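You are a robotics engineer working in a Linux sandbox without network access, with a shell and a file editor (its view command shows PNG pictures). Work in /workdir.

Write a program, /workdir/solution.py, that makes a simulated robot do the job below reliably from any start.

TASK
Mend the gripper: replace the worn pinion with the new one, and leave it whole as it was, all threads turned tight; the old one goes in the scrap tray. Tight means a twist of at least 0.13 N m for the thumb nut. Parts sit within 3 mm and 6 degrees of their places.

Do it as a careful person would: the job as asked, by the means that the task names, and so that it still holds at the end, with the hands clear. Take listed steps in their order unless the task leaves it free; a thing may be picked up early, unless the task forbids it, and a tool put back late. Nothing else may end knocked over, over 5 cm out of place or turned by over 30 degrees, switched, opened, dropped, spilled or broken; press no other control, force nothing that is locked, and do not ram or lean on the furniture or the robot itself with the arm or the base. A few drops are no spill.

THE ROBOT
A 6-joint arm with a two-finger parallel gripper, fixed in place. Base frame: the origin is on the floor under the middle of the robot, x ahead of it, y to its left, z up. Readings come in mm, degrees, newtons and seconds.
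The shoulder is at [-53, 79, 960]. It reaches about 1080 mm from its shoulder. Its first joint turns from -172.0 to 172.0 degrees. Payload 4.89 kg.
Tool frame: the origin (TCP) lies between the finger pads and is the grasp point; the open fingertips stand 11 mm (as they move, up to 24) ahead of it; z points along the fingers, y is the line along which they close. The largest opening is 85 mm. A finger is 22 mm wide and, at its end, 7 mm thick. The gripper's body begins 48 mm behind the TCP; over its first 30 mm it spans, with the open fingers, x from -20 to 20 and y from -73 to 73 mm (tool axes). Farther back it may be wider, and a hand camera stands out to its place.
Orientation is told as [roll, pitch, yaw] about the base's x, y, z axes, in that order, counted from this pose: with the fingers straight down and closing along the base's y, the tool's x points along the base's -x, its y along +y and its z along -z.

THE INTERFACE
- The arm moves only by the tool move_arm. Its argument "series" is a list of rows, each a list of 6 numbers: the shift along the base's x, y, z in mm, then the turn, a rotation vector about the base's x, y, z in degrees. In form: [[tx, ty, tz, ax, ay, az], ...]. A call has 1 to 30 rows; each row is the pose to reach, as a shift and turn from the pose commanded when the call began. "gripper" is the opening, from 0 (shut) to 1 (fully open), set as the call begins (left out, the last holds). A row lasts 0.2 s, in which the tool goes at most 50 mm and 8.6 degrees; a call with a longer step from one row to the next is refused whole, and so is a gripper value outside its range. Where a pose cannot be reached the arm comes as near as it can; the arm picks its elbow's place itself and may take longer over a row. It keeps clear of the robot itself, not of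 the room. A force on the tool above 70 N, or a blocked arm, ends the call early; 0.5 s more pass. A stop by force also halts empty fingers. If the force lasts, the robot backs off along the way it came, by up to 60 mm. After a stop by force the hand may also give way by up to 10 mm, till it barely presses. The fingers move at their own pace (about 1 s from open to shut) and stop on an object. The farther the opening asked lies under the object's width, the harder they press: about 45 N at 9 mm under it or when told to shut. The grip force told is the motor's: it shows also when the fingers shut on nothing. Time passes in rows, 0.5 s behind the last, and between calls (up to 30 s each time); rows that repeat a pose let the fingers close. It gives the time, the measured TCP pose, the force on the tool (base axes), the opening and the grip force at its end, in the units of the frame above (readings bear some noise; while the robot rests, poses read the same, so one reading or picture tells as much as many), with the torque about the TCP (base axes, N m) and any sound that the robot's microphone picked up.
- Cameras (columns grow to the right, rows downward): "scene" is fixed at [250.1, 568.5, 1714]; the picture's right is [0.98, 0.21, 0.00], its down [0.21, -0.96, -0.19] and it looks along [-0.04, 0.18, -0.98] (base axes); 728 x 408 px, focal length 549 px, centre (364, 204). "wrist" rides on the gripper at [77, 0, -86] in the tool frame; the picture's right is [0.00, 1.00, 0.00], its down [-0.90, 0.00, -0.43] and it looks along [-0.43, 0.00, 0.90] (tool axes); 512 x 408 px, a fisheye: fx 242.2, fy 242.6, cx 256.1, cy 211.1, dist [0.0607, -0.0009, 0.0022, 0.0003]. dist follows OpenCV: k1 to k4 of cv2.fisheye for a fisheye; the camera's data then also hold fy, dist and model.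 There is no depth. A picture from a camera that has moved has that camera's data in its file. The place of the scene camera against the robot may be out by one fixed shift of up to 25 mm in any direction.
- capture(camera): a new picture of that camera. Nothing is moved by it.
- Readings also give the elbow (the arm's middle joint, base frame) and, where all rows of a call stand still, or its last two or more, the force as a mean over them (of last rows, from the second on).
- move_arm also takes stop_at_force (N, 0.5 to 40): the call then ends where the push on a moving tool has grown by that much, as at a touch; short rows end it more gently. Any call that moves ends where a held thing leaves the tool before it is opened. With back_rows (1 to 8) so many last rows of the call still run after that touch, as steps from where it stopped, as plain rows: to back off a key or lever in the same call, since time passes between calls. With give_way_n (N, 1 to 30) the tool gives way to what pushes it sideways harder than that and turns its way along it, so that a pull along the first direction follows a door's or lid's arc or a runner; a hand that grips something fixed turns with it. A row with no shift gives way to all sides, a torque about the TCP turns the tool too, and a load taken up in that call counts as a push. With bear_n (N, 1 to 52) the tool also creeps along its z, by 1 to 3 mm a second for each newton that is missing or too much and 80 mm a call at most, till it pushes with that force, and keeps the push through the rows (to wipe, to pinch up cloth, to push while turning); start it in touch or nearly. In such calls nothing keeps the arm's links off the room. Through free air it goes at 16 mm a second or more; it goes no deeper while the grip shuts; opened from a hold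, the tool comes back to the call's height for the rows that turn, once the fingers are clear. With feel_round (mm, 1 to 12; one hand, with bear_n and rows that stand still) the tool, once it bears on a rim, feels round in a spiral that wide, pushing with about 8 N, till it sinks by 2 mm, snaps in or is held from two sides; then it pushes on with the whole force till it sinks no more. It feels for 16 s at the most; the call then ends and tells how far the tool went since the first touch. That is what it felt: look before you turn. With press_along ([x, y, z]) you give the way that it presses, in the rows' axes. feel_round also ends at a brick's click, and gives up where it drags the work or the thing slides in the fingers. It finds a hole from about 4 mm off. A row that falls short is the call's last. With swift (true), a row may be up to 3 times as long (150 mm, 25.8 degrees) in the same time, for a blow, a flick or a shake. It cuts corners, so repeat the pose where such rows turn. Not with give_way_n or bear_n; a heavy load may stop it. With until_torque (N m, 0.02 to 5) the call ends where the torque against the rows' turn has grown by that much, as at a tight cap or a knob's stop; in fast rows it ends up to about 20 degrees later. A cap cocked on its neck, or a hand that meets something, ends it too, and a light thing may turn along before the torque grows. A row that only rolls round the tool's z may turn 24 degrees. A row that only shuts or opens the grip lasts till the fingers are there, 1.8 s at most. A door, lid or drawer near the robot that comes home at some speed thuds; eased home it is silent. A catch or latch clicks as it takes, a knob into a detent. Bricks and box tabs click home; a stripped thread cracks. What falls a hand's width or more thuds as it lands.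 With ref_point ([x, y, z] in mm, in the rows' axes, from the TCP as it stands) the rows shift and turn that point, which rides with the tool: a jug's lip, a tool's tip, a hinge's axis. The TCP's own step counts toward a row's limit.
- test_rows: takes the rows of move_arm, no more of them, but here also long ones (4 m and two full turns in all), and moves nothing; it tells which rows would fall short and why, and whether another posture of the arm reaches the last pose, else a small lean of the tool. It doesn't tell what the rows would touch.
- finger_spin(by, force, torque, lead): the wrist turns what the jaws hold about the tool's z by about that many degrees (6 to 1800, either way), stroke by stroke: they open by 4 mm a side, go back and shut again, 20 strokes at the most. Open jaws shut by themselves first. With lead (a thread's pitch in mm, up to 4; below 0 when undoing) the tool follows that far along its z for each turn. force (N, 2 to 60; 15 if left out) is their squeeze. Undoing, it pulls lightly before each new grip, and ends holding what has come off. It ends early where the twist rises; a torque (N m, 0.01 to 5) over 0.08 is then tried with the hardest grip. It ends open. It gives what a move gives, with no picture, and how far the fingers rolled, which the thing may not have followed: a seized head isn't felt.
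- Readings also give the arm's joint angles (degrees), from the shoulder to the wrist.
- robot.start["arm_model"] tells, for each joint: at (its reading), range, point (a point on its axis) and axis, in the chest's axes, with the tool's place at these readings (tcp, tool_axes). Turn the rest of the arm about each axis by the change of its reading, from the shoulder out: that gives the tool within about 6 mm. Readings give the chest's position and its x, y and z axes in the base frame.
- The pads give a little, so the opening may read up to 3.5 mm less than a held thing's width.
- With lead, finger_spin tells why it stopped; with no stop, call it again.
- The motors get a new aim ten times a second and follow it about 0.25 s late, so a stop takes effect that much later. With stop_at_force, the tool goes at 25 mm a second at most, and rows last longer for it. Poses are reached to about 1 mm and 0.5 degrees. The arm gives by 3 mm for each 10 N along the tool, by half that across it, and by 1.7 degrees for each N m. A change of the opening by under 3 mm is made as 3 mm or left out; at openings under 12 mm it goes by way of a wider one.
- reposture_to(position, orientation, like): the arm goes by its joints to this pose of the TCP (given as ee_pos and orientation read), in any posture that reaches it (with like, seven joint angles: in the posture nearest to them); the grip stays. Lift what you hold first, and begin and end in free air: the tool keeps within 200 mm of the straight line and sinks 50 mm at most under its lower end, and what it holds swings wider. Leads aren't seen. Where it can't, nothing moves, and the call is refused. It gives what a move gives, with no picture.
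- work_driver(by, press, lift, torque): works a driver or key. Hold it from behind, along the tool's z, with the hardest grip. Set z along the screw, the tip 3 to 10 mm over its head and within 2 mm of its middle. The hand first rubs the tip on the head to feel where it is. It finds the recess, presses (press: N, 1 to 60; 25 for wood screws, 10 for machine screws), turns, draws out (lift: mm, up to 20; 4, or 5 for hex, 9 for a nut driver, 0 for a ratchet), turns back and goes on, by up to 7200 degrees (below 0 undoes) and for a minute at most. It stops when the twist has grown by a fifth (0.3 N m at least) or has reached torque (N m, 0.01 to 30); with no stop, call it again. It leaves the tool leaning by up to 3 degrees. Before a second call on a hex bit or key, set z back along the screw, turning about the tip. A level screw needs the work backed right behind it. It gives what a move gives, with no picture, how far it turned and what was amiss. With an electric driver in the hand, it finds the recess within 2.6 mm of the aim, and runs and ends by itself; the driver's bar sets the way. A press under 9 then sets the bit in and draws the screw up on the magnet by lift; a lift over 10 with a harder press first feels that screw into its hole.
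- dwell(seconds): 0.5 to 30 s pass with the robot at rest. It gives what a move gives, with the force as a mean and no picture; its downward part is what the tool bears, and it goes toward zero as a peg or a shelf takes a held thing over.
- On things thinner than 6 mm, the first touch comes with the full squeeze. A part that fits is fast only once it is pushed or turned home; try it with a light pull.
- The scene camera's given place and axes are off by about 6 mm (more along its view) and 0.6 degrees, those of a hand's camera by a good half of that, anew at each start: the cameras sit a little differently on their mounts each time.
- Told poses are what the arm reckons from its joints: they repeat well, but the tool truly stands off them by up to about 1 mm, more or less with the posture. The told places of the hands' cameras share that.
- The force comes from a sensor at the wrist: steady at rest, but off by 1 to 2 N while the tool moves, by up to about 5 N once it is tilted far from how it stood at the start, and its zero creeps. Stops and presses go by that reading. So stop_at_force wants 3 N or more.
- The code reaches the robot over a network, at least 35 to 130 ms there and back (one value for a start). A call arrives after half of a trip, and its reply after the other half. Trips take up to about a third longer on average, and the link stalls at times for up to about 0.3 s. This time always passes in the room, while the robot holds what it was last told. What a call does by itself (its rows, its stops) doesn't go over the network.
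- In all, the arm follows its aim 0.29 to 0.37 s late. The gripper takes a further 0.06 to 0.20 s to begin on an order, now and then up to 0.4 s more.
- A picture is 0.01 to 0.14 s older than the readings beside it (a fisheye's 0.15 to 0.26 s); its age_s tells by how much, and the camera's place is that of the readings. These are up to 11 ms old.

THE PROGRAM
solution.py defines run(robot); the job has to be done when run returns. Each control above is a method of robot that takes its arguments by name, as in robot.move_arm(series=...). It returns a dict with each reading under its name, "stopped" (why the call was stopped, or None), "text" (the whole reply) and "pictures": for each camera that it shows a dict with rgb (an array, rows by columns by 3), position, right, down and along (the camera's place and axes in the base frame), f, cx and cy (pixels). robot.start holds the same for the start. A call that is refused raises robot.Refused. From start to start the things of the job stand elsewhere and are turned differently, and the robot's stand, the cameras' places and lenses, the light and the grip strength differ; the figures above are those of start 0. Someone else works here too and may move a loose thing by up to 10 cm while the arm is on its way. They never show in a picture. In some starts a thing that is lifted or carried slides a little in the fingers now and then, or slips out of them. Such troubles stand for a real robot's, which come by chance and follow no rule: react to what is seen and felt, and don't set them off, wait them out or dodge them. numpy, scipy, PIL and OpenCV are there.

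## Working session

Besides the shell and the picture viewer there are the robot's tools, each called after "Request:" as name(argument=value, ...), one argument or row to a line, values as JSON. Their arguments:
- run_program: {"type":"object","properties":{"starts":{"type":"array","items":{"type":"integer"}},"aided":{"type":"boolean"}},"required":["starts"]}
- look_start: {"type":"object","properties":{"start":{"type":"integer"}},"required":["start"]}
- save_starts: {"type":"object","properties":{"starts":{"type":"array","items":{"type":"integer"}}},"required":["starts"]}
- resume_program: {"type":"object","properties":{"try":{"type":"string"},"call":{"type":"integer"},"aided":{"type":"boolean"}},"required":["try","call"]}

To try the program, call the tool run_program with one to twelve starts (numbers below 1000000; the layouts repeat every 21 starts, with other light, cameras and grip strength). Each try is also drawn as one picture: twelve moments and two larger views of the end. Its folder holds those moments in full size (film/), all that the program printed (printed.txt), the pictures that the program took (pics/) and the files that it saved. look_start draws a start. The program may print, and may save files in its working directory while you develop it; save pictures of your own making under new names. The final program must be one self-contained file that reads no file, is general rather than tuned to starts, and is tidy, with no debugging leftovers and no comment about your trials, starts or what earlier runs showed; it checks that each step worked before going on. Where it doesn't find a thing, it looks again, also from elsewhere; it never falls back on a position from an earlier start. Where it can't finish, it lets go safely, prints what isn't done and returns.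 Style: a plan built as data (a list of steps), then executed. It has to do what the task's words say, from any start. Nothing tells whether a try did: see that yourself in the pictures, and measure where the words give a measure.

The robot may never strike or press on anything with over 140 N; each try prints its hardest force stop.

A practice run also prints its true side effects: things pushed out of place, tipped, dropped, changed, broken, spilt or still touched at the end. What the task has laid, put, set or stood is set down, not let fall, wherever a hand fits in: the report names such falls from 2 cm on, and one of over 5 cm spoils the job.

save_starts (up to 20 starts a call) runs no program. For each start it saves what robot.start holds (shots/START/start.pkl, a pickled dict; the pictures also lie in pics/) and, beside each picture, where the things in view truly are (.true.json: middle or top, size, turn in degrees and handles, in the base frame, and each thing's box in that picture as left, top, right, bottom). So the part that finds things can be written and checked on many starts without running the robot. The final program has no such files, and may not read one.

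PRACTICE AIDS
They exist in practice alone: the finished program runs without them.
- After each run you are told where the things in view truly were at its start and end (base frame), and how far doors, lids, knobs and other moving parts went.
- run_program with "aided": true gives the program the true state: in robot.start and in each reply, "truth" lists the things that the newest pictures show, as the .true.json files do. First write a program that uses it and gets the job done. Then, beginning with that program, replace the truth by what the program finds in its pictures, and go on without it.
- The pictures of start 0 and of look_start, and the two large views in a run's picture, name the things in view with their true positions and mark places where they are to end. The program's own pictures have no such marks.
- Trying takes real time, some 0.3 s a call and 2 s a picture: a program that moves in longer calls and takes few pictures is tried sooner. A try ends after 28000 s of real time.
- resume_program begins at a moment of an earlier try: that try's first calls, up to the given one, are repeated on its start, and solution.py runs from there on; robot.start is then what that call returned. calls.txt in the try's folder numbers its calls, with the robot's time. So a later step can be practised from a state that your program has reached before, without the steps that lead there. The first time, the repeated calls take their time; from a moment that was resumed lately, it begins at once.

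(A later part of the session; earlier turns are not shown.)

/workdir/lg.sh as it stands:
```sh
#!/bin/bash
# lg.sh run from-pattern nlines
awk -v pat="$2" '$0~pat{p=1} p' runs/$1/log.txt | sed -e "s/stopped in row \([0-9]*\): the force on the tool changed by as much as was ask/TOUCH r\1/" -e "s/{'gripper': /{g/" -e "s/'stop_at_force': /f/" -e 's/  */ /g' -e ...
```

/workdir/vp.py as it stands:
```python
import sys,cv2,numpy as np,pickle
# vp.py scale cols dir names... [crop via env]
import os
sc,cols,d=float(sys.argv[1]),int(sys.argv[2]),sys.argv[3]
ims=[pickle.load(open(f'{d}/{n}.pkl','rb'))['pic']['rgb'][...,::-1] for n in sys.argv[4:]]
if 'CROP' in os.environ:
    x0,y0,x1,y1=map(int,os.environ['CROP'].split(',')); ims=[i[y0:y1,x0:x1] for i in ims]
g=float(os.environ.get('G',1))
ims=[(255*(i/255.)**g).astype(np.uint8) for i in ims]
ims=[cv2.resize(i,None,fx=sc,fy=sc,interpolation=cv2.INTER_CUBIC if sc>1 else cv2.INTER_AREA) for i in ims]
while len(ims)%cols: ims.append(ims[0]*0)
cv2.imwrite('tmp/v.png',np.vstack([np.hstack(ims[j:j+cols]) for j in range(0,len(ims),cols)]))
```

```bash
cd /workdir && grep -h -E "> insert|!! insert" runs/018_start*/log.txt | sed -e 's/  */ /g' | cut -c1-170
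```

```text
 443.9 > insert -0.013524986630045532 new pinion held [ 0.26 -0. -36.14 -0.1 -0.26 4.87] err [ 0.43 -0.17 -0.42] dyaw 4.7 true [210. 770. 827.] y124.0 t0
 618.9 !! insert cover Setback('it did not find its seat')
 633.4 > insert 0.09433612057011942 cover held [ -0.24 -0.14 -52.84 0.1 -0.01 0. ] err [0.53 0.23 0.51] dyaw 0.0 true [210. 770. 835.] y0.0 t0
 660.1 > insert 6.299583923380283 left nut held [ -0.22 -0.01 -26.04 -0. -0.8 89.94] err [-0. -0.2 0.89] dyaw 0.1 true [132. 770. 856.] y77.0 t0
 801.8 > insert 6.50393390987972 right nut held [ 0.4 -0.02 -26.33 0.03 0.04 59.75] err [ 0.3 -0.01 1.1 ] dyaw 0.1 true [288. 770. 856.] y29.0 t0
 941.5 > insert 1.5928820828463586 left finger held [ 0.11 -0.17 -28.84 -0. 0.01 180. ] err [-1.23 0.17 -0.34] dyaw -0.5 true [172. 770. 878.] y1.0 t0
 974.9 > insert 1.7070324793606915 right finger held [ 0. -0.01 -28.62 0.1 -0.04 -180. ] err [ 0.46 -0.26 -0.23] dyaw -0.2 true [249. 770. 878.] y180.0 t0
 448.9 > insert 0.3057872249083857 new pinion held [ 0.21 -0.12 -36.02 0.1 -0.3 -22.08] err [-0.14 -0.58 -0. ] dyaw 4.7 true [210. 870. 827.] y124.0 t0
 608.8 !! insert cover Setback('it did not find its seat')
 640.5 > insert 0.1361692686926972 cover held [ 0.2 -0.33 -52.69 -0.2 -0.15 -0. ] err [-1.05 -0.8 0.66] dyaw 0.1 true [210. 870. 835.] y0.0 t0
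 669.9 > insert 6.397786666727711 left nut held [ -0.26 -0.03 -25.63 -0.19 -0.03 75.1 ] err [-0.56 -0.19 1.09] dyaw 0.2 true [132. 870. 856.] y77.0 t0
 824.3 > insert 6.24468567480244 right nut held [ 0.44 -0.1 -25.58 0. -0.22 164.8 ] err [-0.83 -0.15 0.94] dyaw 0.4 true [288. 870. 856.] y141.0 t0
 973.4 > insert 1.4387500714864245 left finger held [ 0.41 0. -29.09 0. 0.05 -0. ] err [-0.46 -0.4 -0.39] dyaw -0.1 true [171. 870. 878.] y0.0 t0
1005.5 > insert 1.7458208178038603 right finger held [ -0.02 0.07 -28.39 -0. -0.01 180. ] err [ 0.4 -0.22 -0.08] dyaw 0.2 true [248. 870. 878.] y-180.0 t1
 433.9 > insert 0.15524915659045746 new pinion held [ -0.18 0. -35.58 0.2 0.14 -144.83] err [ 0.18 -0.19 -0.45] dyaw 7.5 true [310. 770. 827.] y-33.0 t0
 461.6 > insert 0.3328144075516093 cover held [ 0.55 0.01 -53.2 -0. -0.14 -0. ] err [ 0.14 -0.18 0.55] dyaw 0.1 true [310. 770. 835.] y0.0 t0
 488.3 > insert 7.240357364118381 left nut held [ -0.2 0.06 -25.29 0.05 -0.36 0.22] err [0.46 0.1 1.64] dyaw -0.3 true [232. 770. 856.] y-19.0 t0
 623.4 > insert 6.357473199397418 right nut held [ -0.09 0.15 -26.37 0.19 0.09 120.12] err [ 0.3 -0.15 0.75] dyaw -0.3 true [388. 770. 856.] y77.0 t0
 772.3 > insert 1.1880233130367515 left finger held [ 0.76 -0.07 -29.44 -0.1 0.15 -0. ] err [-0.06 0.29 -0.94] dyaw 0.3 true [271. 770. 878.] y0.0 t0
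 803.8 > insert 1.678596099076458 right finger held [ -0.23 -0.07 -28.45 0. 0.23 180. ] err [ 0.38 -0.29 -0.45] dyaw 0.3 true [349. 770. 878.] y-180.0 t0
 484.4 > insert 0.1248757736969992 new pinion held [ -0.08 -0.18 -36.21 0.1 0.1 8.24] err [ 0.17 -0.4 -0.38] dyaw 8.3 true [210. 820. 827.] y172.0 t0
 514.0 > insert 0.3370063496224702 cover held [ 0.4 -0.26 -53. 0.2 0.05 0. ] err [-0.83 0.14 0.66] dyaw -0.0 true [210. 820. 835.] y0.0 t0
 539.6 > insert 5.756666071270843 left nut held [ -0.37 -0.13 -26.27 0.17 0.16 -179.88] err [-0.55 -0. 0.25] dyaw -0.2 true [132. 820. 856.] y167.0 t0
 678.1 > insert 6.424650703857765 right nut held [ -0.44 -0.21 -26.31 -0.05 -0.21 75.02] err [-0.33 0.22 0.92] dyaw 0.0 true [288. 820. 856.] y48.0 t0
 823.7 > insert 1.6382015843129238 left finger held [ 0.27 -0.14 -28.59 0.2 -0.07 -180. ] err [-0.34 0.45 -0.39] dyaw 0.4 true [171. 820. 878.] y0.0 t0
 857.0 > insert 1.7865456063493639 right finger held [ 0.47 -0.24 -28.54 0. -0.35 -180. ] err [-0.32 -0.04 -0.25] dyaw 0.2 true [249. 820. 878.] y-180.0 t0
 475.5 > insert 0.20658044700405753 new pinion held [ 0.29 -0.36 -35.72 0. -0.03 -59.54] err [-0.1 -0.87 -0.4 ] dyaw 6.8 true [728. 503. 827.] y-103.0 t0
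 523.4 > insert 0.29995628052267875 cover held [ -0.21 -0.33 -53.43 -0.1 0.02 -0. ] err [-0.09 -0.24 0.52] dyaw 0.0 true [728. 503. 835.] y-45.0 t0
 552.4 > insert 5.976195263480577 left nut held [ 0.22 -0.15 -25.35 0.11 -0.73 75.21] err [0.05 0.51 0.37] dyaw -0.1 true [673. 557. 856.] y37.0 t0
 733.8 > insert 6.793923746684754 right nut held [ -0.58 -0.06 -25.84 -0. -0.28 89.6 ] err [0.57 0.24 1.19] dyaw 0.3 true [783. 447. 856.] y25.0 t0
 885.0 > insert 1.6483354985850838 left finger held [ 0.24 -0.08 -28.68 0.2 -0.21 -180. ] err [-0.16 0.5 -0.49] dyaw 0.1 true [701. 529. 878.] y-45.0 t0
 920.1 > insert 1.3473909124758165 right finger held [ 1.26 -0.25 -29.07 -0.1 -0.53 180. ] err [ 0.55 -0.45 -0.78] dyaw 0.1 true [755. 475. 878.] y135.0 t0
 440.9 > insert 0.14893611501577197 new pinion held [ 0.52 0.21 -36.28 0.1 -0.09 5.87] err [0.32 0.18 0.14] dyaw 6.4 true [210. 820. 827.] y174.0 t0
 468.8 > insert 0.17074969333305035 cover held [ -0.17 0.09 -52.86 0.2 -0.07 0. ] err [0.16 0.19 0.99] dyaw -0.1 true [210. 820. 835.] y0.0 t0
 493.9 > insert 6.365303314266498 left nut held [ 0.67 0.06 -25.56 -0.09 -0.31 -90.03] err [0.07 0.31 1.36] dyaw -0.1 true [132. 820. 856.] y-102.0 t0
 623.7 > insert 6.435183365781768 right nut held [ 0.24 0.09 -26.6 0.05 0.26 119.57] err [0.22 0.36 1.43] dyaw 0.3 true [288. 820. 856.] y93.0 t0
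 755.0 > insert 1.7073772925489266 left finger held [ 0.98 0.29 -29.12 0. -0.45 -180. ] err [-1.05 0.51 0.18] dyaw 0.4 true [172. 820. 878.] y0.0 t0
 787.5 > insert 1.6304290544381956 right finger held [ 0.38 0.07 -28.9 -0.3 -0.24 180. ] err [1.28 0.51 0.1 ] dyaw 0.2 true [248. 820. 878.] y-180.0 t1
 465.0 > insert 0.07204339680731664 new pinion held [ -0.05 -0.12 -36.06 -0.2 0.02 -172.87] err [ 0.6 -0.17 -0.33] dyaw 7.3 true [160. 770. 827.] y70.0 t0
 499.5 > insert 0.09874905955689428 cover held [ 0.5 -0.14 -53.43 0. -0.18 0. ] err [0.57 0.01 0.52] dyaw -0.1 true [160. 770. 835.] y0.0 t0
 444.1 > insert 0.04367291899131942 new pinion held [ 0.54 -0.14 -36.39 -0.3 -0.06 3.72] err [ 0.19 -0.08 -0.26] dyaw 4.7 true [260. 720. 827.] y-56.0 t0
 494.4 > insert 0.4784175988379502 cover held [ 0.65 0.05 -52.75 0.3 -0.11 -0. ] err [-0.58 -0.67 1. ] dyaw -0.0 true [260. 720. 835.] y0.0 t0
 521.6 > insert 6.6257691220504285 left nut held [ 0.15 -0.06 -26. 0. -0.22 89.79] err [-0.25 0.29 1.32] dyaw 0.2 true [182. 720. 856.] y72.0 t0
 656.5 > insert 5.833357284640783 right nut held [ 0.62 -0.05 -25.9 0.03 0.13 59.78] err [-0.34 -0.12 0.53] dyaw -0.1 true [338. 720. 856.] y17.0 t0
 802.4 > insert 1.919573087638014 left finger held [ 0.19 0.19 -29.01 -0.1 -0.01 0. ] err [0.07 0.15 0.09] dyaw 0.3 true [221. 720. 878.] y0.0 t0
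 823.9 !! insert right finger Slipped('it slipped out of the jaws')
```

```bash
cd /workdir && for s in 0 1 4 7 9; do echo "-- $s"; ./lg.sh 018_start$s "STEP..'put_in', 'cover" 260 | awk '/STEP..screw/{exit} 1' | grep -E "f5|inspect|insert" | cut -c1-120 | awk '{n++; if(n<9||n>32)print}'; done
```

```text
-- 0
 456.8 > inspect cover held [ -0.22 -0.23 -52.64 0.1 0.18 -0. ] err [ 0.91 -0.82 0.51] dyaw -0.4 true [290. 626. 760.] y
 460.7 > inspect cover held [ -0.25 -0.29 -52.86 0.1 0.04 0. ] err [ 0.03 -0.83 -0.01] dyaw -0.4 true [210. 771. 899.] y
 468.4 #271 n30 {f5} [210.5 770.5 877.5] [-0.1 -0.1 -0.3] F [0.4 -0.7 -0.7] Mz 0.02 w 25.9 
 470.8 #272 n11 {f5} [210.6 770.7 871.2] [-0.1 0.2 -0.3] F [1.0 0.1 0.3] Mz 0.02 w 25.9 TOUCH r9e
 475.4 #276 n9 {f5} [210.5 770.2 871.5] [-0.1 -0.7 0.1] F [0.0 0.6 0.1] Mz 0.02 w 25.9 TOUCH r7e
 480.0 #280 n9 {f5} [210.9 770.6 871.8] [-0.1 -0.3 -0.1] F [0.2 -0.8 0.3] Mz 0.02 w 25.9 TOUCH r7e
 484.4 #284 n9 {f5} [210.1 770.5 872.2] [0.0 -0.3 0.0] F [0.0 -3.1 0.5] Mz -0.26 w 25.9 TOUCH r6e
 488.2 #287 n9 {f5} [209.7 770.5 872.0] [-0.1 -0.4 0.0] F [1.3 -0.4 0.2] Mz -0.01 w 25.9 TOUCH r7e
 612.7 #396 n10 {f5} [211.2 769.3 873.8] [-0.2 0.4 0.0] F [1.3 3.9 -2.5] Mz 0.0 w 25.9 TOUCH r6e
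 618.0 #401 n11 {f5} [211.2 769.3 875.4] [0.0 0.3 0.0] F [0.6 0.8 -0.6] Mz -0.03 w 25.9 TOUCH r6e
 618.9 !! insert cover Setback('it did not find its seat')
 622.6 > inspect cover held [ -0.24 -0.14 -52.84 0.1 -0.01 0. ] err [ 0.35 -0.63 -0.09] dyaw 0.0 true [210. 771. 900.] y
 630.3 #408 n30 {f5} [210.9 769.9 878.4] [-0.1 0.2 0.0] F [0.0 0.2 0.0] Mz 0.02 w 25.9 
 633.4 #409 n11 {f5} [210.6 770.4 868.0] [0.0 -0.3 0.0] F [0.4 0.7 0.6] Mz -0.01 w 25.9 TOUCH r11
 633.4 > insert 0.09433612057011942 cover held [ -0.24 -0.14 -52.84 0.1 -0.01 0. ] err [0.53 0.23 0.51] dyaw 0.0 true [2
 652.7 > inspect left nut held [ -0.24 -0.04 -26.06 -0. -0.4 89.94] err [ 0.08 -0.45 -0.03] dyaw 0.1 true [-30. 700. 748
 656.8 > inspect left nut held [ -0.22 -0.01 -26.04 -0. -0.8 89.94] err [0.2 0.4 0.29] dyaw 0.1 true [132. 769. 883.] y7
 660.1 #426 n15 {f5} [131.7 769.3 875.4] [-0.1 0.8 -124.8] F [0.1 -0.2 1.0] Mz 0.03 w 20.3 TOUCH r9e
 660.1 > insert 6.299583923380283 left nut held [ -0.22 -0.01 -26.04 -0. -0.8 89.94] err [-0. -0.2 0.89] dyaw 0.1 true [
 794.0 > inspect right nut held [ 0.39 -0.02 -26.48 0.03 0.16 59.75] err [ 0.47 -0.07 0.24] dyaw 0.3 true [470. 715. 748
 798.5 > inspect right nut held [ 0.4 -0.02 -26.33 0.03 0.04 59.75] err [0.1 0.65 0.8 ] dyaw 0.1 true [288. 769. 883.] y
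 801.8 #501 n15 {f5} [288.7 770.3 875.9] [-0.1 -0.3 -135.6] F [0.9 0.8 0.3] Mz 0.03 w 21.1 TOUCH r9e
 801.8 > insert 6.50393390987972 right nut held [ 0.4 -0.02 -26.33 0.03 0.04 59.75] err [ 0.3 -0.01 1.1 ] dyaw 0.1 true 
-- 1
 461.8 > inspect cover held [ 0.17 -0.26 -52.68 -0.2 -0.02 0. ] err [-0.32 0.03 0.67] dyaw 0.2 true [170. 725. 760.] y0.
 465.6 > inspect cover held [ 0.16 -0.35 -52.72 -0.2 -0.06 -0. ] err [-0.95 -0.86 0.73] dyaw 0.2 true [210. 870. 899.] y
 473.4 #272 n30 {f5} [208.9 870.2 877.8] [0.2 -0.2 0.2] F [-0.6 0.5 -0.6] Mz 0.01 w 25.9 
 475.9 #273 n11 {f5} [208.7 870.2 870.6] [0.0 -0.2 0.1] F [-0.5 1.0 -1.3] Mz 0.0 w 25.9 TOUCH r10
 479.4 #276 n8 {f5} [209.7 869.4 872.2] [0.3 -0.1 0.1] F [-0.9 0.7 0.8] Mz 0.02 w 25.9 TOUCH r6e
 484.1 #280 n10 {f5} [209.8 870.3 871.8] [0.2 -0.2 0.1] F [-0.8 0.5 0.3] Mz 0.0 w 25.9 TOUCH r7e
 487.9 #283 n9 {f5} [208.8 870.1 871.7] [0.4 -0.3 0.1] F [-0.7 0.2 0.0] Mz 0.01 w 25.9 TOUCH r7e
 492.6 #287 n9 {f5} [209.0 870.6 871.9] [0.0 -0.1 0.1] F [-1.0 0.6 0.5] Mz -0.01 w 25.9 TOUCH r7e
 604.0 #381 n18 {f5} [210.9 868.2 881.9] [0.2 -0.1 0.1] F [-0.4 0.7 0.8] Mz -0.02 w 25.9 TOUCH r8e
 607.9 #384 n18 {f5} [211.1 868.4 882.0] [0.2 -0.1 0.1] F [-0.1 1.0 0.9] Mz 0.03 w 25.9 TOUCH r8e
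 608.8 !! insert cover Setback('it did not find its seat')
 612.5 > inspect cover held [ 0.2 -0.33 -52.69 -0.2 -0.15 -0. ] err [-0.46 0.04 0.56] dyaw 0.1 true [210. 870. 899.] y0.
 620.3 #391 n30 {f5} [209.2 870.0 877.8] [0.0 0.2 0.1] F [-0.6 1.0 -0.7] Mz 0.01 w 25.9 
 622.7 #392 n11 {f5} [209.4 870.4 871.8] [0.0 -0.1 0.1] F [-0.2 1.0 0.3] Mz 0.01 w 25.9 TOUCH r9e
 626.5 #395 n9 {f5} [209.6 869.7 871.2] [0.4 0.0 0.0] F [-1.1 1.1 -0.9] Mz 0.03 w 25.9 TOUCH r7e
 631.3 #399 n9 {f5} [209.4 870.2 871.4] [-0.1 -0.3 0.3] F [-0.3 0.9 -0.1] Mz 0.0 w 25.9 TOUCH r8e
 635.6 #403 n9 {f5} [208.7 870.2 873.2] [0.4 0.0 0.1] F [-0.6 0.9 -0.9] Mz -0.01 w 25.9 TOUCH r5e
 640.5 #406 n11 {f5} [208.8 869.4 868.0] [0.1 0.0 0.1] F [0.2 1.0 -0.1] Mz 0.0 w 25.9 TOUCH r11
 640.5 > insert 0.1361692686926972 cover held [ 0.2 -0.33 -52.69 -0.2 -0.15 -0. ] err [-1.05 -0.8 0.66] dyaw 0.1 true [2
 662.1 > inspect left nut held [ -0.26 -0.05 -25.73 -0.19 0.13 75.1 ] err [0.1 0.19 0.39] dyaw -0.2 true [-51. 799. 748.
 666.2 > inspect left nut held [ -0.26 -0.03 -25.63 -0.19 -0.03 75.1 ] err [-0.78 0.53 0.69] dyaw 0.2 true [132. 870. 88
 669.9 #425 n15 {f5} [131.3 869.7 875.2] [0.2 -0.3 -123.9] F [-0.6 0.6 1.0] Mz -0.01 w 20.4 TOUCH r10
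 669.9 > insert 6.397786666727711 left nut held [ -0.26 -0.03 -25.63 -0.19 -0.03 75.1 ] err [-0.56 -0.19 1.09] dyaw 0.2 
-- 4
 489.6 > inspect cover held [ -0.22 -0.25 -53.34 -0.1 0.12 0. ] err [-0.31 0.29 0.41] dyaw -0.1 true [626. 399. 760.] y-
 493.7 > inspect cover held [ -0.21 -0.33 -53.43 -0.1 0.02 -0. ] err [-0.89 -0.24 -0.08] dyaw -0.1 true [729. 503. 899.]
 501.8 #278 n30 {f5} [728.8 502.7 877.9] [0.1 -0.3 -45.0] F [0.6 0.1 -0.6] Mz 0.05 w 26.0 
 504.4 #279 n11 {f5} [728.3 502.8 871.4] [0.1 0.4 -45.1] F [0.5 0.4 0.1] Mz 0.03 w 26.0 TOUCH r10
 508.4 #282 n9 {f5} [728.7 502.2 872.5] [0.2 -0.4 -45.0] F [0.2 1.1 0.3] Mz 0.03 w 26.0 TOUCH r7e
 512.4 #285 n9 {f5} [729.2 502.6 872.6] [0.2 -0.2 -45.0] F [-1.0 1.2 -0.8] Mz 0.04 w 26.0 TOUCH r7e
 516.4 #288 n10 {f5} [728.9 502.7 872.5] [0.0 -0.2 -45.0] F [-0.4 -0.1 -0.5] Mz 0.04 w 26.0 TOUCH r7e
 523.4 #293 n10 {f5} [728.1 502.9 868.6] [0.1 -0.3 -45.0] F [0.2 -0.2 1.1] Mz 0.05 w 26.0 TOUCH r10
-- 7
 480.1 > inspect cover held [ 0.44 -0.18 -53.19 0. 0.04 -0. ] err [-0.04 -0.58 0.56] dyaw -0.3 true [ 80. 625. 760.] y0.
 484.2 > inspect cover held [ 0.5 -0.14 -53.43 0. -0.18 0. ] err [ 0.44 0.35 -0.08] dyaw -0.3 true [160. 770. 899.] y0.0
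 492.2 #269 n30 {f5} [159.8 770.4 878.5] [0.2 0.1 0.1] F [0.0 0.5 -0.1] Mz 0.02 w 26.0 
 494.8 #270 n11 {f5} [159.8 770.4 871.9] [0.1 -0.3 0.0] F [-0.2 1.7 1.0] Mz 0.05 w 26.0 TOUCH r10
 499.5 #273 n9 {f5} [160.3 770.1 868.6] [0.1 0.3 -0.1] F [-0.5 -0.2 1.1] Mz 0.09 w 26.0 TOUCH r9e
 499.5 > insert 0.09874905955689428 cover held [ 0.5 -0.14 -53.43 0. -0.18 0. ] err [0.57 0.01 0.52] dyaw -0.1 true [160
-- 9
 457.3 > inspect cover held [ 0.68 0.11 -52.44 0.3 0.04 -0. ] err [-0.3 0.44 0.81] dyaw -0.0 true [260. 574. 760.] y0.0 
 461.1 > inspect cover held [ 0.65 0.05 -52.75 0.3 -0.11 -0. ] err [ 0.27 -0.14 0.3 ] dyaw -0.1 true [259. 720. 899.] y0
 468.9 #272 n30 {f5} [258.9 720.8 878.0] [-0.5 -0.1 -0.1] F [-0.1 -0.7 -1.1] Mz 0.02 w 26.1 
 471.3 #273 n11 {f5} [259.3 720.8 872.1] [-0.5 -0.1 -0.1] F [-0.3 -0.6 -0.1] Mz 0.03 w 26.1 TOUCH r9e
 475.2 #276 n9 {f5} [259.8 720.0 872.1] [-0.3 -0.1 -0.1] F [0.4 -0.3 -0.1] Mz 0.02 w 26.1 TOUCH r7e
 479.5 #280 n9 {f5} [259.8 720.6 872.5] [-0.1 0.3 0.0] F [0.4 -1.5 -1.1] Mz 0.06 w 26.1 TOUCH r5e
 485.0 #285 n10 {f5} [258.8 720.4 872.8] [-0.1 0.4 0.0] F [0.1 -1.0 -1.0] Mz 0.0 w 26.1 TOUCH r6e
 489.0 #288 n10 {f5} [258.6 720.7 872.3] [0.0 0.0 0.0] F [0.3 -1.7 -0.7] Mz 0.01 w 26.1 TOUCH r8e
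```

```bash
cd /workdir && python3 vp.py 1 2 runs/018_start0 032 033 040 043
```

```text
(no output)
```

View /workdir/tmp/v.png

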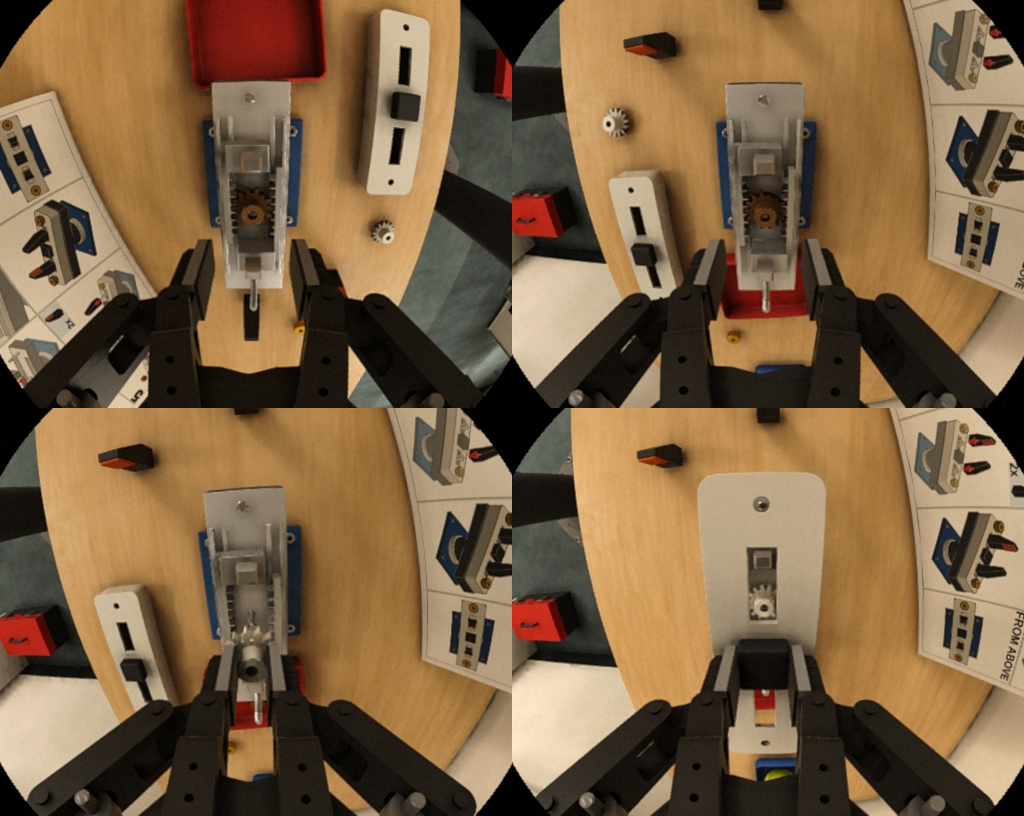

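```bash
cd /workdir && for s in 5 6 7 9; do echo "-- $s"; grep -m1 -B7 -A7 "left the tool\|Slipped" runs/018_start$s/log.txt | sed -e 's/  */ /g' -e 's/, / /g'| cut -c1-200; done; echo; ./lg.sh 018_start1 "STEP..'screw_on', 'right" 24
```

```text
-- 5
 352.6 #199 n6 {'stop_at_force': 7} [210.1 819.8 868.1] [0.0 0.1 0.1] F [0.1 0.0 0.4] Mz 0.0 w 39.6 
 353.9 #200 n1 {'gripper': 0} [210.1 819.8 868.3] [0.0 0.1 0.0] F [-0.1 0.38 0.67] Mz 0.02 w 25.9 
 353.9 > seize cover held [ 0.07 0. -52.83 0. -0.1 0. ] err [ 0.07 -0.2 0.82] dyaw 0.0 true [210. 820. 835.] y0.0 t0
 354.9 pic 028
 354.9 fit [ 0.23 0.06 0.11 0. -0.03 0. ] agree 0.82
 354.9 > inspect cover held [ 0.29 0.06 -52.72 0. -0.13 0. ] err [ 0.19 -0.14 0.93] dyaw 0.1 true [210. 820. 835.] y0.0 t0
 357.8 #203 n10 {} [210.2 820.2 914.5] [0.0 0.1 0.0] F [0.5 0.1 -1.3] Mz -0.01 w 25.9 
 360.8 #204 n9 {} [249.8 659.9 820.6] [-0.1 0.1 0.1] F [0.0 0.3 0.2] Mz 0.0 w 0.0 stopped in row 9: the held thing left the tool; the commanded pose is 
 362.1 #205 n1 {'gripper': 30} [249.7 659.9 820.7] [-0.1 0.1 0.1] F [-0.06 0.18 0.41] Mz 0.0 w 30.1 
 363.3 #206 n3 {} [249.6 659.7 860.4] [0.0 0.1 0.1] F [0.3 0.2 0.0] Mz -0.01 w 30.1 
 363.3 == STEP ('scrap' 'worn pinion')
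 364.5 #207 n2 {} [249.5 659.5 930.5] [0.0 0.1 0.1] F [-0.2 0.4 -0.2] Mz -0.01 w 30.1 
 367.2 #208 n8 {'gripper': 60} [407.4 815.0 930.3] [-0.1 0.1 0.0] F [-0.6 -0.1 0.3] Mz 0.0 w 59.9 
 368.2 pic 029
 368.2 fit [ 0.13 -0.61 0. 0. 0. -0.2 ] agree 0.61
-- 6
 208.4 > seize left nut held [ 0.04 0. -25.8 0.2 -0.2 90.14] err [0.21 0.15 0.13] dyaw -0.1 true [182. 720. 855.] y112.0 t0
 212.3 #114 n16 {} [182.2 719.9 874.1] [-0.2 0.2 -130.3] F [-0.1 0.1 0.3] Mz -0.01 w 20.4 
 213.6 #115 n3 {} [182.2 720.0 878.0] [-0.2 0.2 -130.4] F [-0.3 0.2 -0.5] Mz -0.01 w 20.4 
 214.5 #116 n1 {} [182.0 719.8 889.9] [-0.2 0.2 -130.4] F [-0.3 0.0 -0.1] Mz 0.0 w 20.4 
 215.6 pic 019
 215.6 fit [ 0.01 -0.03 -0.09 0. -0.24 0. ] agree 0.73
 215.6 > inspect left nut held [ 0.06 -0.03 -25.89 0.2 -0.44 90.14] err [ 0.05 0.03 -0.27] dyaw -0.3 true [182. 720. 872.] y72.0 t0
 218.4 #119 n10 {} [59.9 559.9 871.7] [-0.3 0.5 -130.5] F [-0.4 -0.1 0.9] Mz 0.01 w 0.0 heard: thud | stopped in row 8: the held thing left the tool; the commanded pose is 
 219.9 #120 n1 {'gripper': 30} [60.1 560.1 871.6] [-0.3 0.5 -130.5] F [-0.33 0.03 0.71] Mz 0.01 w 30.0 
 221.2 #121 n3 {} [60.4 560.0 911.5] [-0.3 0.5 -130.5] F [-0.3 0.4 0.3] Mz -0.02 w 30.0 
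 221.2 == STEP ('unscrew' 'right nut')
 222.1 #122 n1 {} [60.3 559.9 917.6] [-0.3 0.5 -130.5] F [-0.2 0.1 0.7] Mz -0.02 w 30.0 
 225.4 #123 n11 {'gripper': 46} [338.8 719.9 917.6] [0.2 0.1 180.0] F [-0.3 0.0 0.4] Mz 0.01 w 46.0 
 226.5 pic 020
 229.6 #126 n11 {'gripper': 46} [338.9 720.2 917.3] [-0.1 0.1 -0.1] F [-0.5 0.2 0.7] Mz 0.01 w 46.0 
-- 7
 215.4 > seize left nut held [ -0.17 0. -26.6 0.2 -0.2 81.79] err [0.17 0.04 0.93] dyaw -0.0 true [ 82. 770. 855.] y75.0 t0
 219.3 #115 n16 {} [82.0 770.0 875.5] [-0.2 0.1 -121.8] F [-0.4 0.7 0.0] Mz 0.01 w 20.4 
 220.7 #116 n3 {} [82.2 769.9 878.6] [-0.1 0.1 -121.8] F [0.4 0.9 -0.8] Mz 0.01 w 20.4 
 221.8 #117 n1 {} [82.1 769.7 890.5] [-0.2 0.1 -121.8] F [-1.0 0.6 -0.8] Mz -0.01 w 20.4 
 222.9 pic 019
 222.9 fit [-0. -0. 0.45 0. -0.11 0. ] agree 0.75
 222.9 > inspect left nut held [ -0.17 -0. -26.15 0.2 -0.31 81.79] err [ 0.15 -0.14 0.98] dyaw -0.0 true [ 82. 770. 871.] y35.0 t0
 225.6 #120 n8 {} [-40.0 669.5 845.3] [-0.5 0.4 -121.8] F [-0.2 -0.3 0.7] Mz 0.01 w 0.0 heard: thud | stopped in row 7: the held thing left the tool; the commanded pose is 
 227.2 #121 n1 {'gripper': 30} [-40.0 669.5 845.0] [-0.6 0.4 -121.8] F [-0.43 -0.03 0.58] Mz 0.02 w 30.0 
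 228.6 #122 n3 {} [-40.1 669.1 885.4] [-0.6 0.4 -121.8] F [-0.5 0.6 -0.8] Mz 0.01 w 30.0 
 228.6 == STEP ('unscrew' 'right nut')
 229.7 #123 n1 {} [-40.0 669.3 918.0] [-0.6 0.4 -121.8] F [-0.2 0.1 -0.3] Mz 0.0 w 30.0 
 232.9 #124 n10 {'gripper': 46} [238.5 769.8 918.1] [-0.1 -0.1 179.9] F [-0.4 0.6 -0.7] Mz 0.0 w 46.0 
 234.0 pic 020
 237.2 #127 n11 {'gripper': 46} [238.5 769.8 918.1] [0.1 -0.1 0.1] F [-0.8 0.8 -1.0] Mz 0.03 w 46.0 
-- 9
 816.7 #466 n1 {'gripper': 35} [79.9 559.9 816.8] [-0.4 0.1 0.8] F [0.0 -0.3 -0.8] Mz 0.03 w 35.1 
 819.8 #467 n12 {'stop_at_force': 7} [79.9 560.3 769.0] [-0.4 0.1 0.8] F [0.2 -0.8 -0.2] Mz 0.0 w 35.1 
 821.3 #468 n1 {'gripper': 0} [79.8 560.3 769.0] [-0.4 0.1 0.8] F [0.33 -0.91 -0.19] Mz 0.0 w 21.8 
 821.3 > seize right finger held [ -0.05 0. -28.68 0.2 -0.28 -180. ] err [0.6 0.2 0.32] dyaw -0.2 true [ 78. 560. 773.] y-179.0 t0
 822.4 pic 054
 822.4 fit [ 0.51 -0.18 0.04 0. -0.05 0. ] agree 0.83
 822.4 > inspect right finger held [ 0.46 -0.18 -28.63 0.2 -0.32 -180. ] err [1.08 0.02 0.36] dyaw -0.2 true [ 78. 560. 773.] y-179.0 t0
 823.9 #471 n14 {} [79.6 559.5 901.4] [-0.3 0.0 0.8] F [-0.1 -1.2 -1.3] Mz -0.02 w 0.0 stopped in row 4: the held thing left the tool; the commanded pose is 
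 823.9 !! insert right finger Slipped('it slipped out of the jaws')
 825.5 #472 n1 {'gripper': 30} [79.6 559.5 901.7] [-0.4 0.0 0.8] F [-0.1 -1.08 -1.27] Mz -0.02 w 30.0 
 826.8 #473 n3 {} [79.5 559.6 941.9] [-0.3 0.0 0.8] F [-0.2 -1.1 -1.2] Mz -0.02 w 30.0 
 828.8 #474 n4 {'gripper': 60} [135.5 560.0 910.8] [0.1 -0.1 0.8] F [-0.1 -0.5 -0.8] Mz 0.0 w 60.1 
 829.9 pic 055
 829.9 fit [ 0.07 0.85 0. 0. 0. -1.22] agree 0.39
 829.9 > spot True right finger loose [119.88 577.23 740.17 0. 0. -37.22] err [-17.32 13.63 25.17] dyaw 6.8 true [138. 563. 748.] y-44.0 t107

 787.6 == STEP ('screw_on' 'right nut')
 790.8 #485 n10 {g42} [329.7 755.2 831.2] [0.0 0.3 170.6] F [-0.2 0.6 0.7] Mz 0.02 w 42.4 
 791.9 pic 048
 791.9 fit [0.18 0.05 0. 0. 0. 0. ] agree 0.78
 791.9 > still_there True right nut loose [330.03 755.03 740.64 0.14 -0.27 -39.9 ] err [-0. 0.02 1.17] dyaw 0.1 true [330. 755. 747.] y69.0 t0
 793.3 #488 n1 {} [329.7 755.1 831.3] [-0.1 0.3 170.6] F [-0.1 0.3 0.8] Mz 0.01 w 42.4 
 794.4 #489 n2 {g34} [329.9 755.4 789.0] [-0.1 0.3 170.6] F [-0.4 0.4 0.7] Mz 0.02 w 34.4 
 796.5 #490 n7 {f7} [329.8 755.3 766.6] [-0.1 0.3 170.6] F [-0.2 0.7 0.8] Mz 0.01 w 34.4 
 798.0 #491 n1 {g0} [329.9 755.3 766.7] [-0.1 0.3 170.5] F [-0.42 0.84 0.78] Mz 0.01 w 0.0 
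 798.0 !! seize right nut Setback('the jaws shut to 0 mm not to about 21 mm')
 799.5 #492 n1 {g30} [329.9 755.3 766.7] [-0.1 0.3 170.5] F [-0.42 0.89 0.75] Mz 0.01 w 30.0 
 800.8 #493 n3 {} [330.0 755.2 806.6] [-0.1 0.3 170.5] F [-0.4 0.6 0.0] Mz 0.01 w 30.0 
 802.0 #494 n1 {} [329.6 754.8 831.4] [-0.1 0.3 170.5] F [-0.1 0.8 0.2] Mz 0.0 w 30.0 
 803.7 #495 n3 {g42} [329.7 754.9 831.6] [-0.1 0.3 170.5] F [-0.16 0.56 -0.08] Mz -0.01 w 42.0 
 804.8 pic 049
 804.8 fit [-0.15 -0.79 0. 0. 0. 0. ] agree 0.06
 804.8 > still_there False right nut loose [330.03 755.03 740.64 0.14 -0.27 -39.9 ] err [-42. -69.98 1.17] dyaw 0.1 true [372. 825. 747.] y69.0 t0
 804.8 fit [-0.02 -1.31 0. 0. 0. 0. ] agree 0.82
 804.8 > spot True right nut loose [371.64 824.64 740.17 0. 0. -40. ] err [-0.36 -0.36 0.69] dyaw 0.0 true [372. 825. 747.] y69.0 t0
 807.0 #498 n5 {g42} [372.1 824.8 830.7] [0.1 0.0 155.2] F [-0.6 0.8 0.8] Mz 0.01 w 42.0 
 808.1 pic 050
 808.1 fit [-0.1 -0.52 0. 0. 0. 0. ] agree 0.78
 808.1 > still_there True right nut loose [371.86 824.81 740.17 0. 0. -40. ] err [-0.14 -0.19 0.69] dyaw 0.0 true [372. 825. 747.] y69.0 t0
 809.5 #501 n1 {} [372.0 824.8 830.8] [0.0 0.0 155.3] F [-0.2 0.6 0.4] Mz 0.01 w 42.0 
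```

```bash
cd /workdir && ./lg.sh 018_start2 "STEP..'screw_on', 'left" 200 | grep -v -E "fit|pic" | awk '/STEP..screw_on. .right/{exit} 1' | sed -e "s/'until_torque': /t/" | cut -c1-130 | tail -n +9 | grep -v -E "\{g31\}|n1 \{\} .* w 3[01]" | head -60;  ./lg.sh 018_start2 "STEP..'click_on', 'left" 34 | grep -v -E "fit|pic" | tail -n 16 | cut -c1-150
```

```text
 474.6 > inspect left nut held [ -0.21 0.08 -25.63 0.05 -0.24 0.22] err [-0.42 -0.12 0.4 ] dyaw 0.2 true [130. 791. 748.] y73.0 t0
 481.4 #290 n30 {} [203.1 775.2 903.8] [-0.5 0.5 153.1] F [0.1 0.8 -0.6] Mz 0.0 w 20.3 
 484.2 #291 n11 {} [231.6 770.0 901.4] [-0.2 0.5 -132.4] F [0.3 0.4 -0.1] Mz 0.0 w 20.3 
 485.3 > inspect left nut held [ -0.2 0.06 -25.29 0.05 -0.36 0.22] err [-0.04 0.3 1.64] dyaw -0.3 true [232. 770. 882.] y-19.0 t1
 486.2 #294 n1 {} [231.8 769.7 881.5] [-0.3 0.6 -132.5] F [0.4 0.5 0.3] Mz 0.01 w 20.3 
 488.3 #295 n15 {f5} [232.2 769.8 875.4] [-0.2 0.5 -132.5] F [1.5 0.8 0.1] Mz 0.01 w 20.3 TOUCH r7e
 488.3 > insert 7.240357364118381 left nut held [ -0.2 0.06 -25.29 0.05 -0.36 0.22] err [0.46 0.1 1.64] dyaw -0.3 true [232. 770. 
 492.1 #296 n16 {} [232.0 770.0 874.3] [0.1 0.6 -92.1] F [4.7 3.1 1.5] Mz 0.01 w 20.3 
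 493.8 #297 n1 {g34} [232.1 770.0 874.3] [0.1 0.6 -92.0] F [0.63 0.52 0.13] Mz -0.01 w 34.3 
 493.8 > let_go left nut mounted [232.12 770.46 849.01 0.24 -0.16 -91.88] err [0.1 0.43 1.54] dyaw 0.1 true [232. 770. 855.] y21.0
 494.6 #298 n1 {} [231.0 770.2 873.3] [0.1 0.6 -92.0] F [0.4 0.5 0.3] Mz 0.02 w 34.3 
 504.5 #300 n13 {} [231.2 769.7 873.4] [0.3 0.2 -132.0] F [0.5 0.5 0.2] Mz 0.0 w 31.6 
 505.9 #301 n1 {g0} [231.7 769.7 873.5] [0.3 0.2 -132.1] F [1.04 0.11 0.33] Mz 0.0 w 20.3 
 510.1 #302 n16 {t0.08} [232.0 769.4 872.8] [0.3 0.0 -92.4] F [3.1 -0.5 0.2] Mz 0.02 w 20.3 
 517.3 #306 n1 {g0} [231.6 769.5 872.6] [0.2 0.1 -132.1] F [1.11 0.02 0.1] Mz -0.01 w 20.3 
 521.9 #307 n16 {t0.08} [232.0 769.3 871.7] [0.2 0.0 -92.5] F [3.2 -0.8 2.5] Mz 0.02 w 20.3 
 529.1 #311 n1 {g0} [231.9 769.9 871.3] [0.1 0.2 -132.1] F [1.12 -0.13 0.13] Mz -0.02 w 20.3 
 534.5 #312 n16 {t0.08} [232.0 769.7 870.4] [0.0 0.1 -92.3] F [2.9 -0.4 0.5] Mz 0.03 w 20.3 
 541.7 #316 n1 {g0} [232.0 769.6 870.6] [0.2 0.2 -132.2] F [1.06 -0.19 0.4] Mz -0.02 w 20.3 
 547.5 #317 n16 {t0.08} [231.9 769.6 869.6] [0.3 0.2 -92.4] F [3.1 -0.4 0.4] Mz 0.01 w 20.3 
 554.7 #321 n1 {g0} [231.8 769.7 870.3] [0.0 0.2 -132.2] F [0.48 0.75 0.11] Mz -0.01 w 21.1 
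 558.5 #322 n16 {t0.08} [232.0 769.8 869.5] [0.0 0.2 -92.7] F [3.2 -0.4 0.5] Mz 0.0 w 20.3 
 565.7 #326 n1 {g0} [232.2 770.3 870.9] [0.2 0.1 -132.3] F [1.16 -0.76 0.08] Mz -0.02 w 20.3 
 569.3 #327 n16 {t0.08} [232.1 769.8 870.1] [0.1 0.1 -49.9] F [1.2 1.0 0.3] Mz -0.08 w 20.3 stopped in row 16: the torque grew by 
 577.2 #329 n30 {} [232.0 770.2 870.3] [0.1 -0.2 169.9] F [0.4 0.3 -0.1] Mz 0.0 w 31.6 
 579.4 #330 n8 {} [231.8 769.6 869.7] [-0.1 0.0 -131.6] F [0.5 0.0 0.1] Mz 0.01 w 31.6 
 584.6 #335 n1 {g0} [232.0 769.5 869.8] [-0.1 0.0 -132.4] F [0.76 -0.04 0.22] Mz -0.02 w 21.1 
 585.5 #336 n1 {} [232.3 769.9 869.8] [0.0 0.0 -140.1] F [1.3 0.5 -0.1] Mz 0.08 w 20.3 
 586.3 #337 n1 {} [232.2 769.8 869.8] [0.0 0.0 -148.2] F [1.0 0.3 0.1] Mz 0.18 w 20.3 
 587.1 #338 n1 {} [232.1 769.8 869.8] [0.1 0.0 -151.9] F [0.2 -0.3 0.4] Mz 0.24 w 20.3 
 588.0 #339 n1 {} [232.2 769.8 869.8] [0.1 0.0 -155.9] F [0.1 0.1 -0.1] Mz 0.27 w 20.3 
 592.0 #343 n1 {} [232.1 769.8 869.8] [0.1 0.0 -159.9] F [0.1 -0.9 1.0] Mz 0.32 w 20.3 
 595.9 #347 n1 {} [232.1 769.8 869.8] [0.1 0.0 -163.5] F [0.3 0.6 -0.2] Mz 0.37 w 20.7 
 599.9 #351 n1 {} [232.1 769.8 869.7] [0.1 0.0 -167.5] F [0.1 0.0 0.5] Mz 0.44 w 20.7 
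 604.3 > tighten True left nut mounted [232.12 770.46 849.01 0.24 -0.16 -91.88] err [0.1 0.43 6.54] dyaw 0.1 true [232. 770. 850.]
 605.3 #356 n2 {} [232.1 769.9 929.8] [0.0 0.0 -168.4] F [0.5 0.4 -0.7] Mz 0.01 w 30.8 
 605.3 == STEP ('screw_on' 'right nut')
 608.8 #357 n10 {g42} [449.8 820.2 831.8] [-0.3 0.0 -145.1] F [0.6 0.4 -0.1] Mz 0.01 w 41.7 
 610.0 > still_there True right nut loose [449.87 820.14 740.57 0.11 0.02 -39.98] err [-0.12 0.13 1.1 ] dyaw 0.0 true [450. 820. 7
 611.5 #360 n1 {} [449.7 820.4 831.6] [-0.3 0.0 -160.1] F [0.5 0.2 -0.2] Mz 0.0 w 41.7 
 612.5 #361 n2 {g34} [449.8 820.1 788.9] [-0.3 0.0 -160.1] F [0.5 0.5 0.4] Mz 0.02 w 33.5 
 614.5 #362 n7 {f7} [449.5 820.3 767.0] [-0.3 0.0 -160.1] F [0.3 0.7 0.2] Mz 0.01 w 33.5 
 615.8 #363 n1 {g0} [449.5 820.4 767.1] [-0.3 0.0 -160.1] F [0.29 0.72 0.2] Mz 0.01 w 21.8 
 615.8 > seize right nut held [ -0.26 0. -26.53 0.19 0.02 120.12] err [-0.3 -0.39 0.1 ] dyaw 0.0 true [450. 821. 748.] y60.0 t0
 616.8 > inspect right nut held [ -0.08 0.12 -26.51 0.19 -0.04 120.12] err [-0.42 -0.56 0.12] dyaw 0.0 true [450. 821. 748.] y60.0
 619.2 #366 n8 {} [387.5 770.5 902.4] [-0.3 0.1 -142.4] F [0.6 0.4 -0.2] Mz 0.01 w 21.8 
 620.3 > inspect right nut held [ -0.09 0.15 -26.37 0.19 0.09 120.12] err [-0.2 -0.35 0.45] dyaw -0.3 true [388. 771. 883.] y77.0 
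 621.2 #369 n1 {} [388.0 770.6 882.9] [-0.3 0.1 -142.4] F [0.6 0.5 -0.5] Mz 0.01 w 21.8 
 623.4 #370 n15 {f5} [388.2 769.8 875.6] [-0.3 0.1 -142.4] F [0.8 0.4 0.3] Mz 0.0 w 21.8 TOUCH r8e
 623.4 > insert 6.357473199397418 right nut held [ -0.09 0.15 -26.37 0.19 0.09 120.12] err [ 0.3 -0.15 0.75] dyaw -0.3 true [388. 
 627.3 #371 n16 {} [388.1 770.1 874.7] [-0.1 -0.1 -102.1] F [0.5 0.2 2.8] Mz 0.03 w 21.8 
 628.5 #372 n1 {g34} [388.1 770.6 874.1] [-0.1 -0.2 -101.9] F [0.29 0.22 0.79] Mz 0.01 w 33.5 
 628.5 > let_go right nut mounted [388.21 770.12 848.33 -0.03 -0.08 18.02] err [0.2 0.13 0.85] dyaw 0.0 true [388. 770. 855.] y117
 629.4 #373 n1 {} [388.1 770.6 874.2] [-0.1 -0.2 -101.9] F [-0.1 0.2 0.2] Mz 0.01 w 33.5 
 639.2 #375 n13 {} [387.6 770.8 873.6] [0.2 -0.3 -142.2] F [0.6 0.2 -0.3] Mz 0.0 w 30.8 
 640.5 #376 n1 {g0} [388.0 770.3 873.7] [0.3 -0.3 -142.2] F [1.09 -1.22 0.14] Mz 0.0 w 21.4 
 644.3 #377 n16 {t0.08} [388.2 770.0 872.8] [0.1 -0.2 -102.2] F [0.3 0.0 2.5] Mz 0.03 w 21.4 
 652.1 #382 n1 {g0} [388.3 770.0 872.8] [-0.2 -0.1 -142.1] F [-0.43 1.46 0.11] Mz 0.01 w 20.3 
 656.0 #383 n16 {t0.08} [388.0 770.1 871.6] [-0.1 -0.2 -102.3] F [0.4 0.5 2.6] Mz 0.01 w 20.3 
 663.1 #387 n1 {g0} [388.5 770.0 872.1] [0.1 -0.3 -141.9] F [0.17 0.06 0.14] Mz 0.02 w 20.3 
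 767.3 > inspect left finger held [ 0.76 -0.07 -29.44 -0.1 0.15 -0. ] err [-0.26 -0.61 -0.55] dyaw 0.3 true [271. 770. 912.] y0.0 t0
 768.3 #453 n1 {} [269.2 770.5 888.4] [0.0 0.0 0.3] F [0.2 -0.2 -0.5] Mz 0.04 w 21.8 
 772.3 #454 n17 {f5} [269.1 770.3 873.5] [0.0 -0.1 0.3] F [0.2 0.1 0.5] Mz 0.01 w 21.8 TOUCH r17
 772.3 > insert 1.1880233130367515 left finger held [ 0.76 -0.07 -29.44 -0.1 0.15 -0. ] err [-0.06 0.29 -0.94] dyaw 0.3 true [271. 770. 878.] y0.0 t0
 775.4 #455 n11 {f20} [268.8 770.3 872.4] [0.0 -0.1 0.2] F [0.1 0.6 0.7] Mz 0.02 w 21.8 heard: snap | TOUCH r11
 776.6 #456 n3 {} [269.3 769.9 872.7] [0.0 0.0 0.3] F [-0.1 0.6 -5.1] Mz 0.01 w 21.8 
 778.3 #457 n1 {} [269.3 770.1 872.4] [0.0 -0.1 0.3] F [0.8 0.8 1.4] Mz 0.01 w 21.8 
 780.4 #458 n1 {g35} [269.3 769.6 872.3] [0.0 -0.1 0.3] F [0.45 0.43 0.21] Mz 0.02 w 35.1 
 780.4 > let_go left finger mounted [270.11 770.03 842.96 -0.1 0.05 0.3 ] err [ 0.14 0.09 -0.04] dyaw 0.3 true [271. 770. 876.] y0.0 t0
 781.4 #459 n2 {} [269.2 769.6 941.6] [0.1 -0.1 0.3] F [0.1 0.0 -0.3] Mz -0.01 w 35.1 
 781.4 == STEP ('click_on' 'right finger')
 784.4 #460 n11 {g43} [529.7 788.8 833.8] [1.1 -1.3 0.3] F [0.5 0.4 -0.1] Mz 0.0 w 43.3 
 785.4 > still_there True right finger loose [ 529.68 789.79 739.81 -0.1 -0.28 -179.63] err [ 0.52 -0.16 -0.2 ] dyaw 0.4 true [528. 790. 773.] y-180.0
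 786.6 #463 n1 {} [529.8 788.8 833.4] [1.2 -1.3 0.3] F [-0.1 0.0 -0.1] Mz 0.01 w 43.3 
 788.0 #464 n1 {g35} [530.0 789.3 816.1] [0.7 -1.2 0.3] F [0.0 0.3 -0.1] Mz 0.0 w 35.1 
 791.1 #465 n12 {f7} [530.0 789.2 768.2] [-0.1 -0.3 0.3] F [0.4 -0.2 0.1] Mz 0.03 w 35.1 
```

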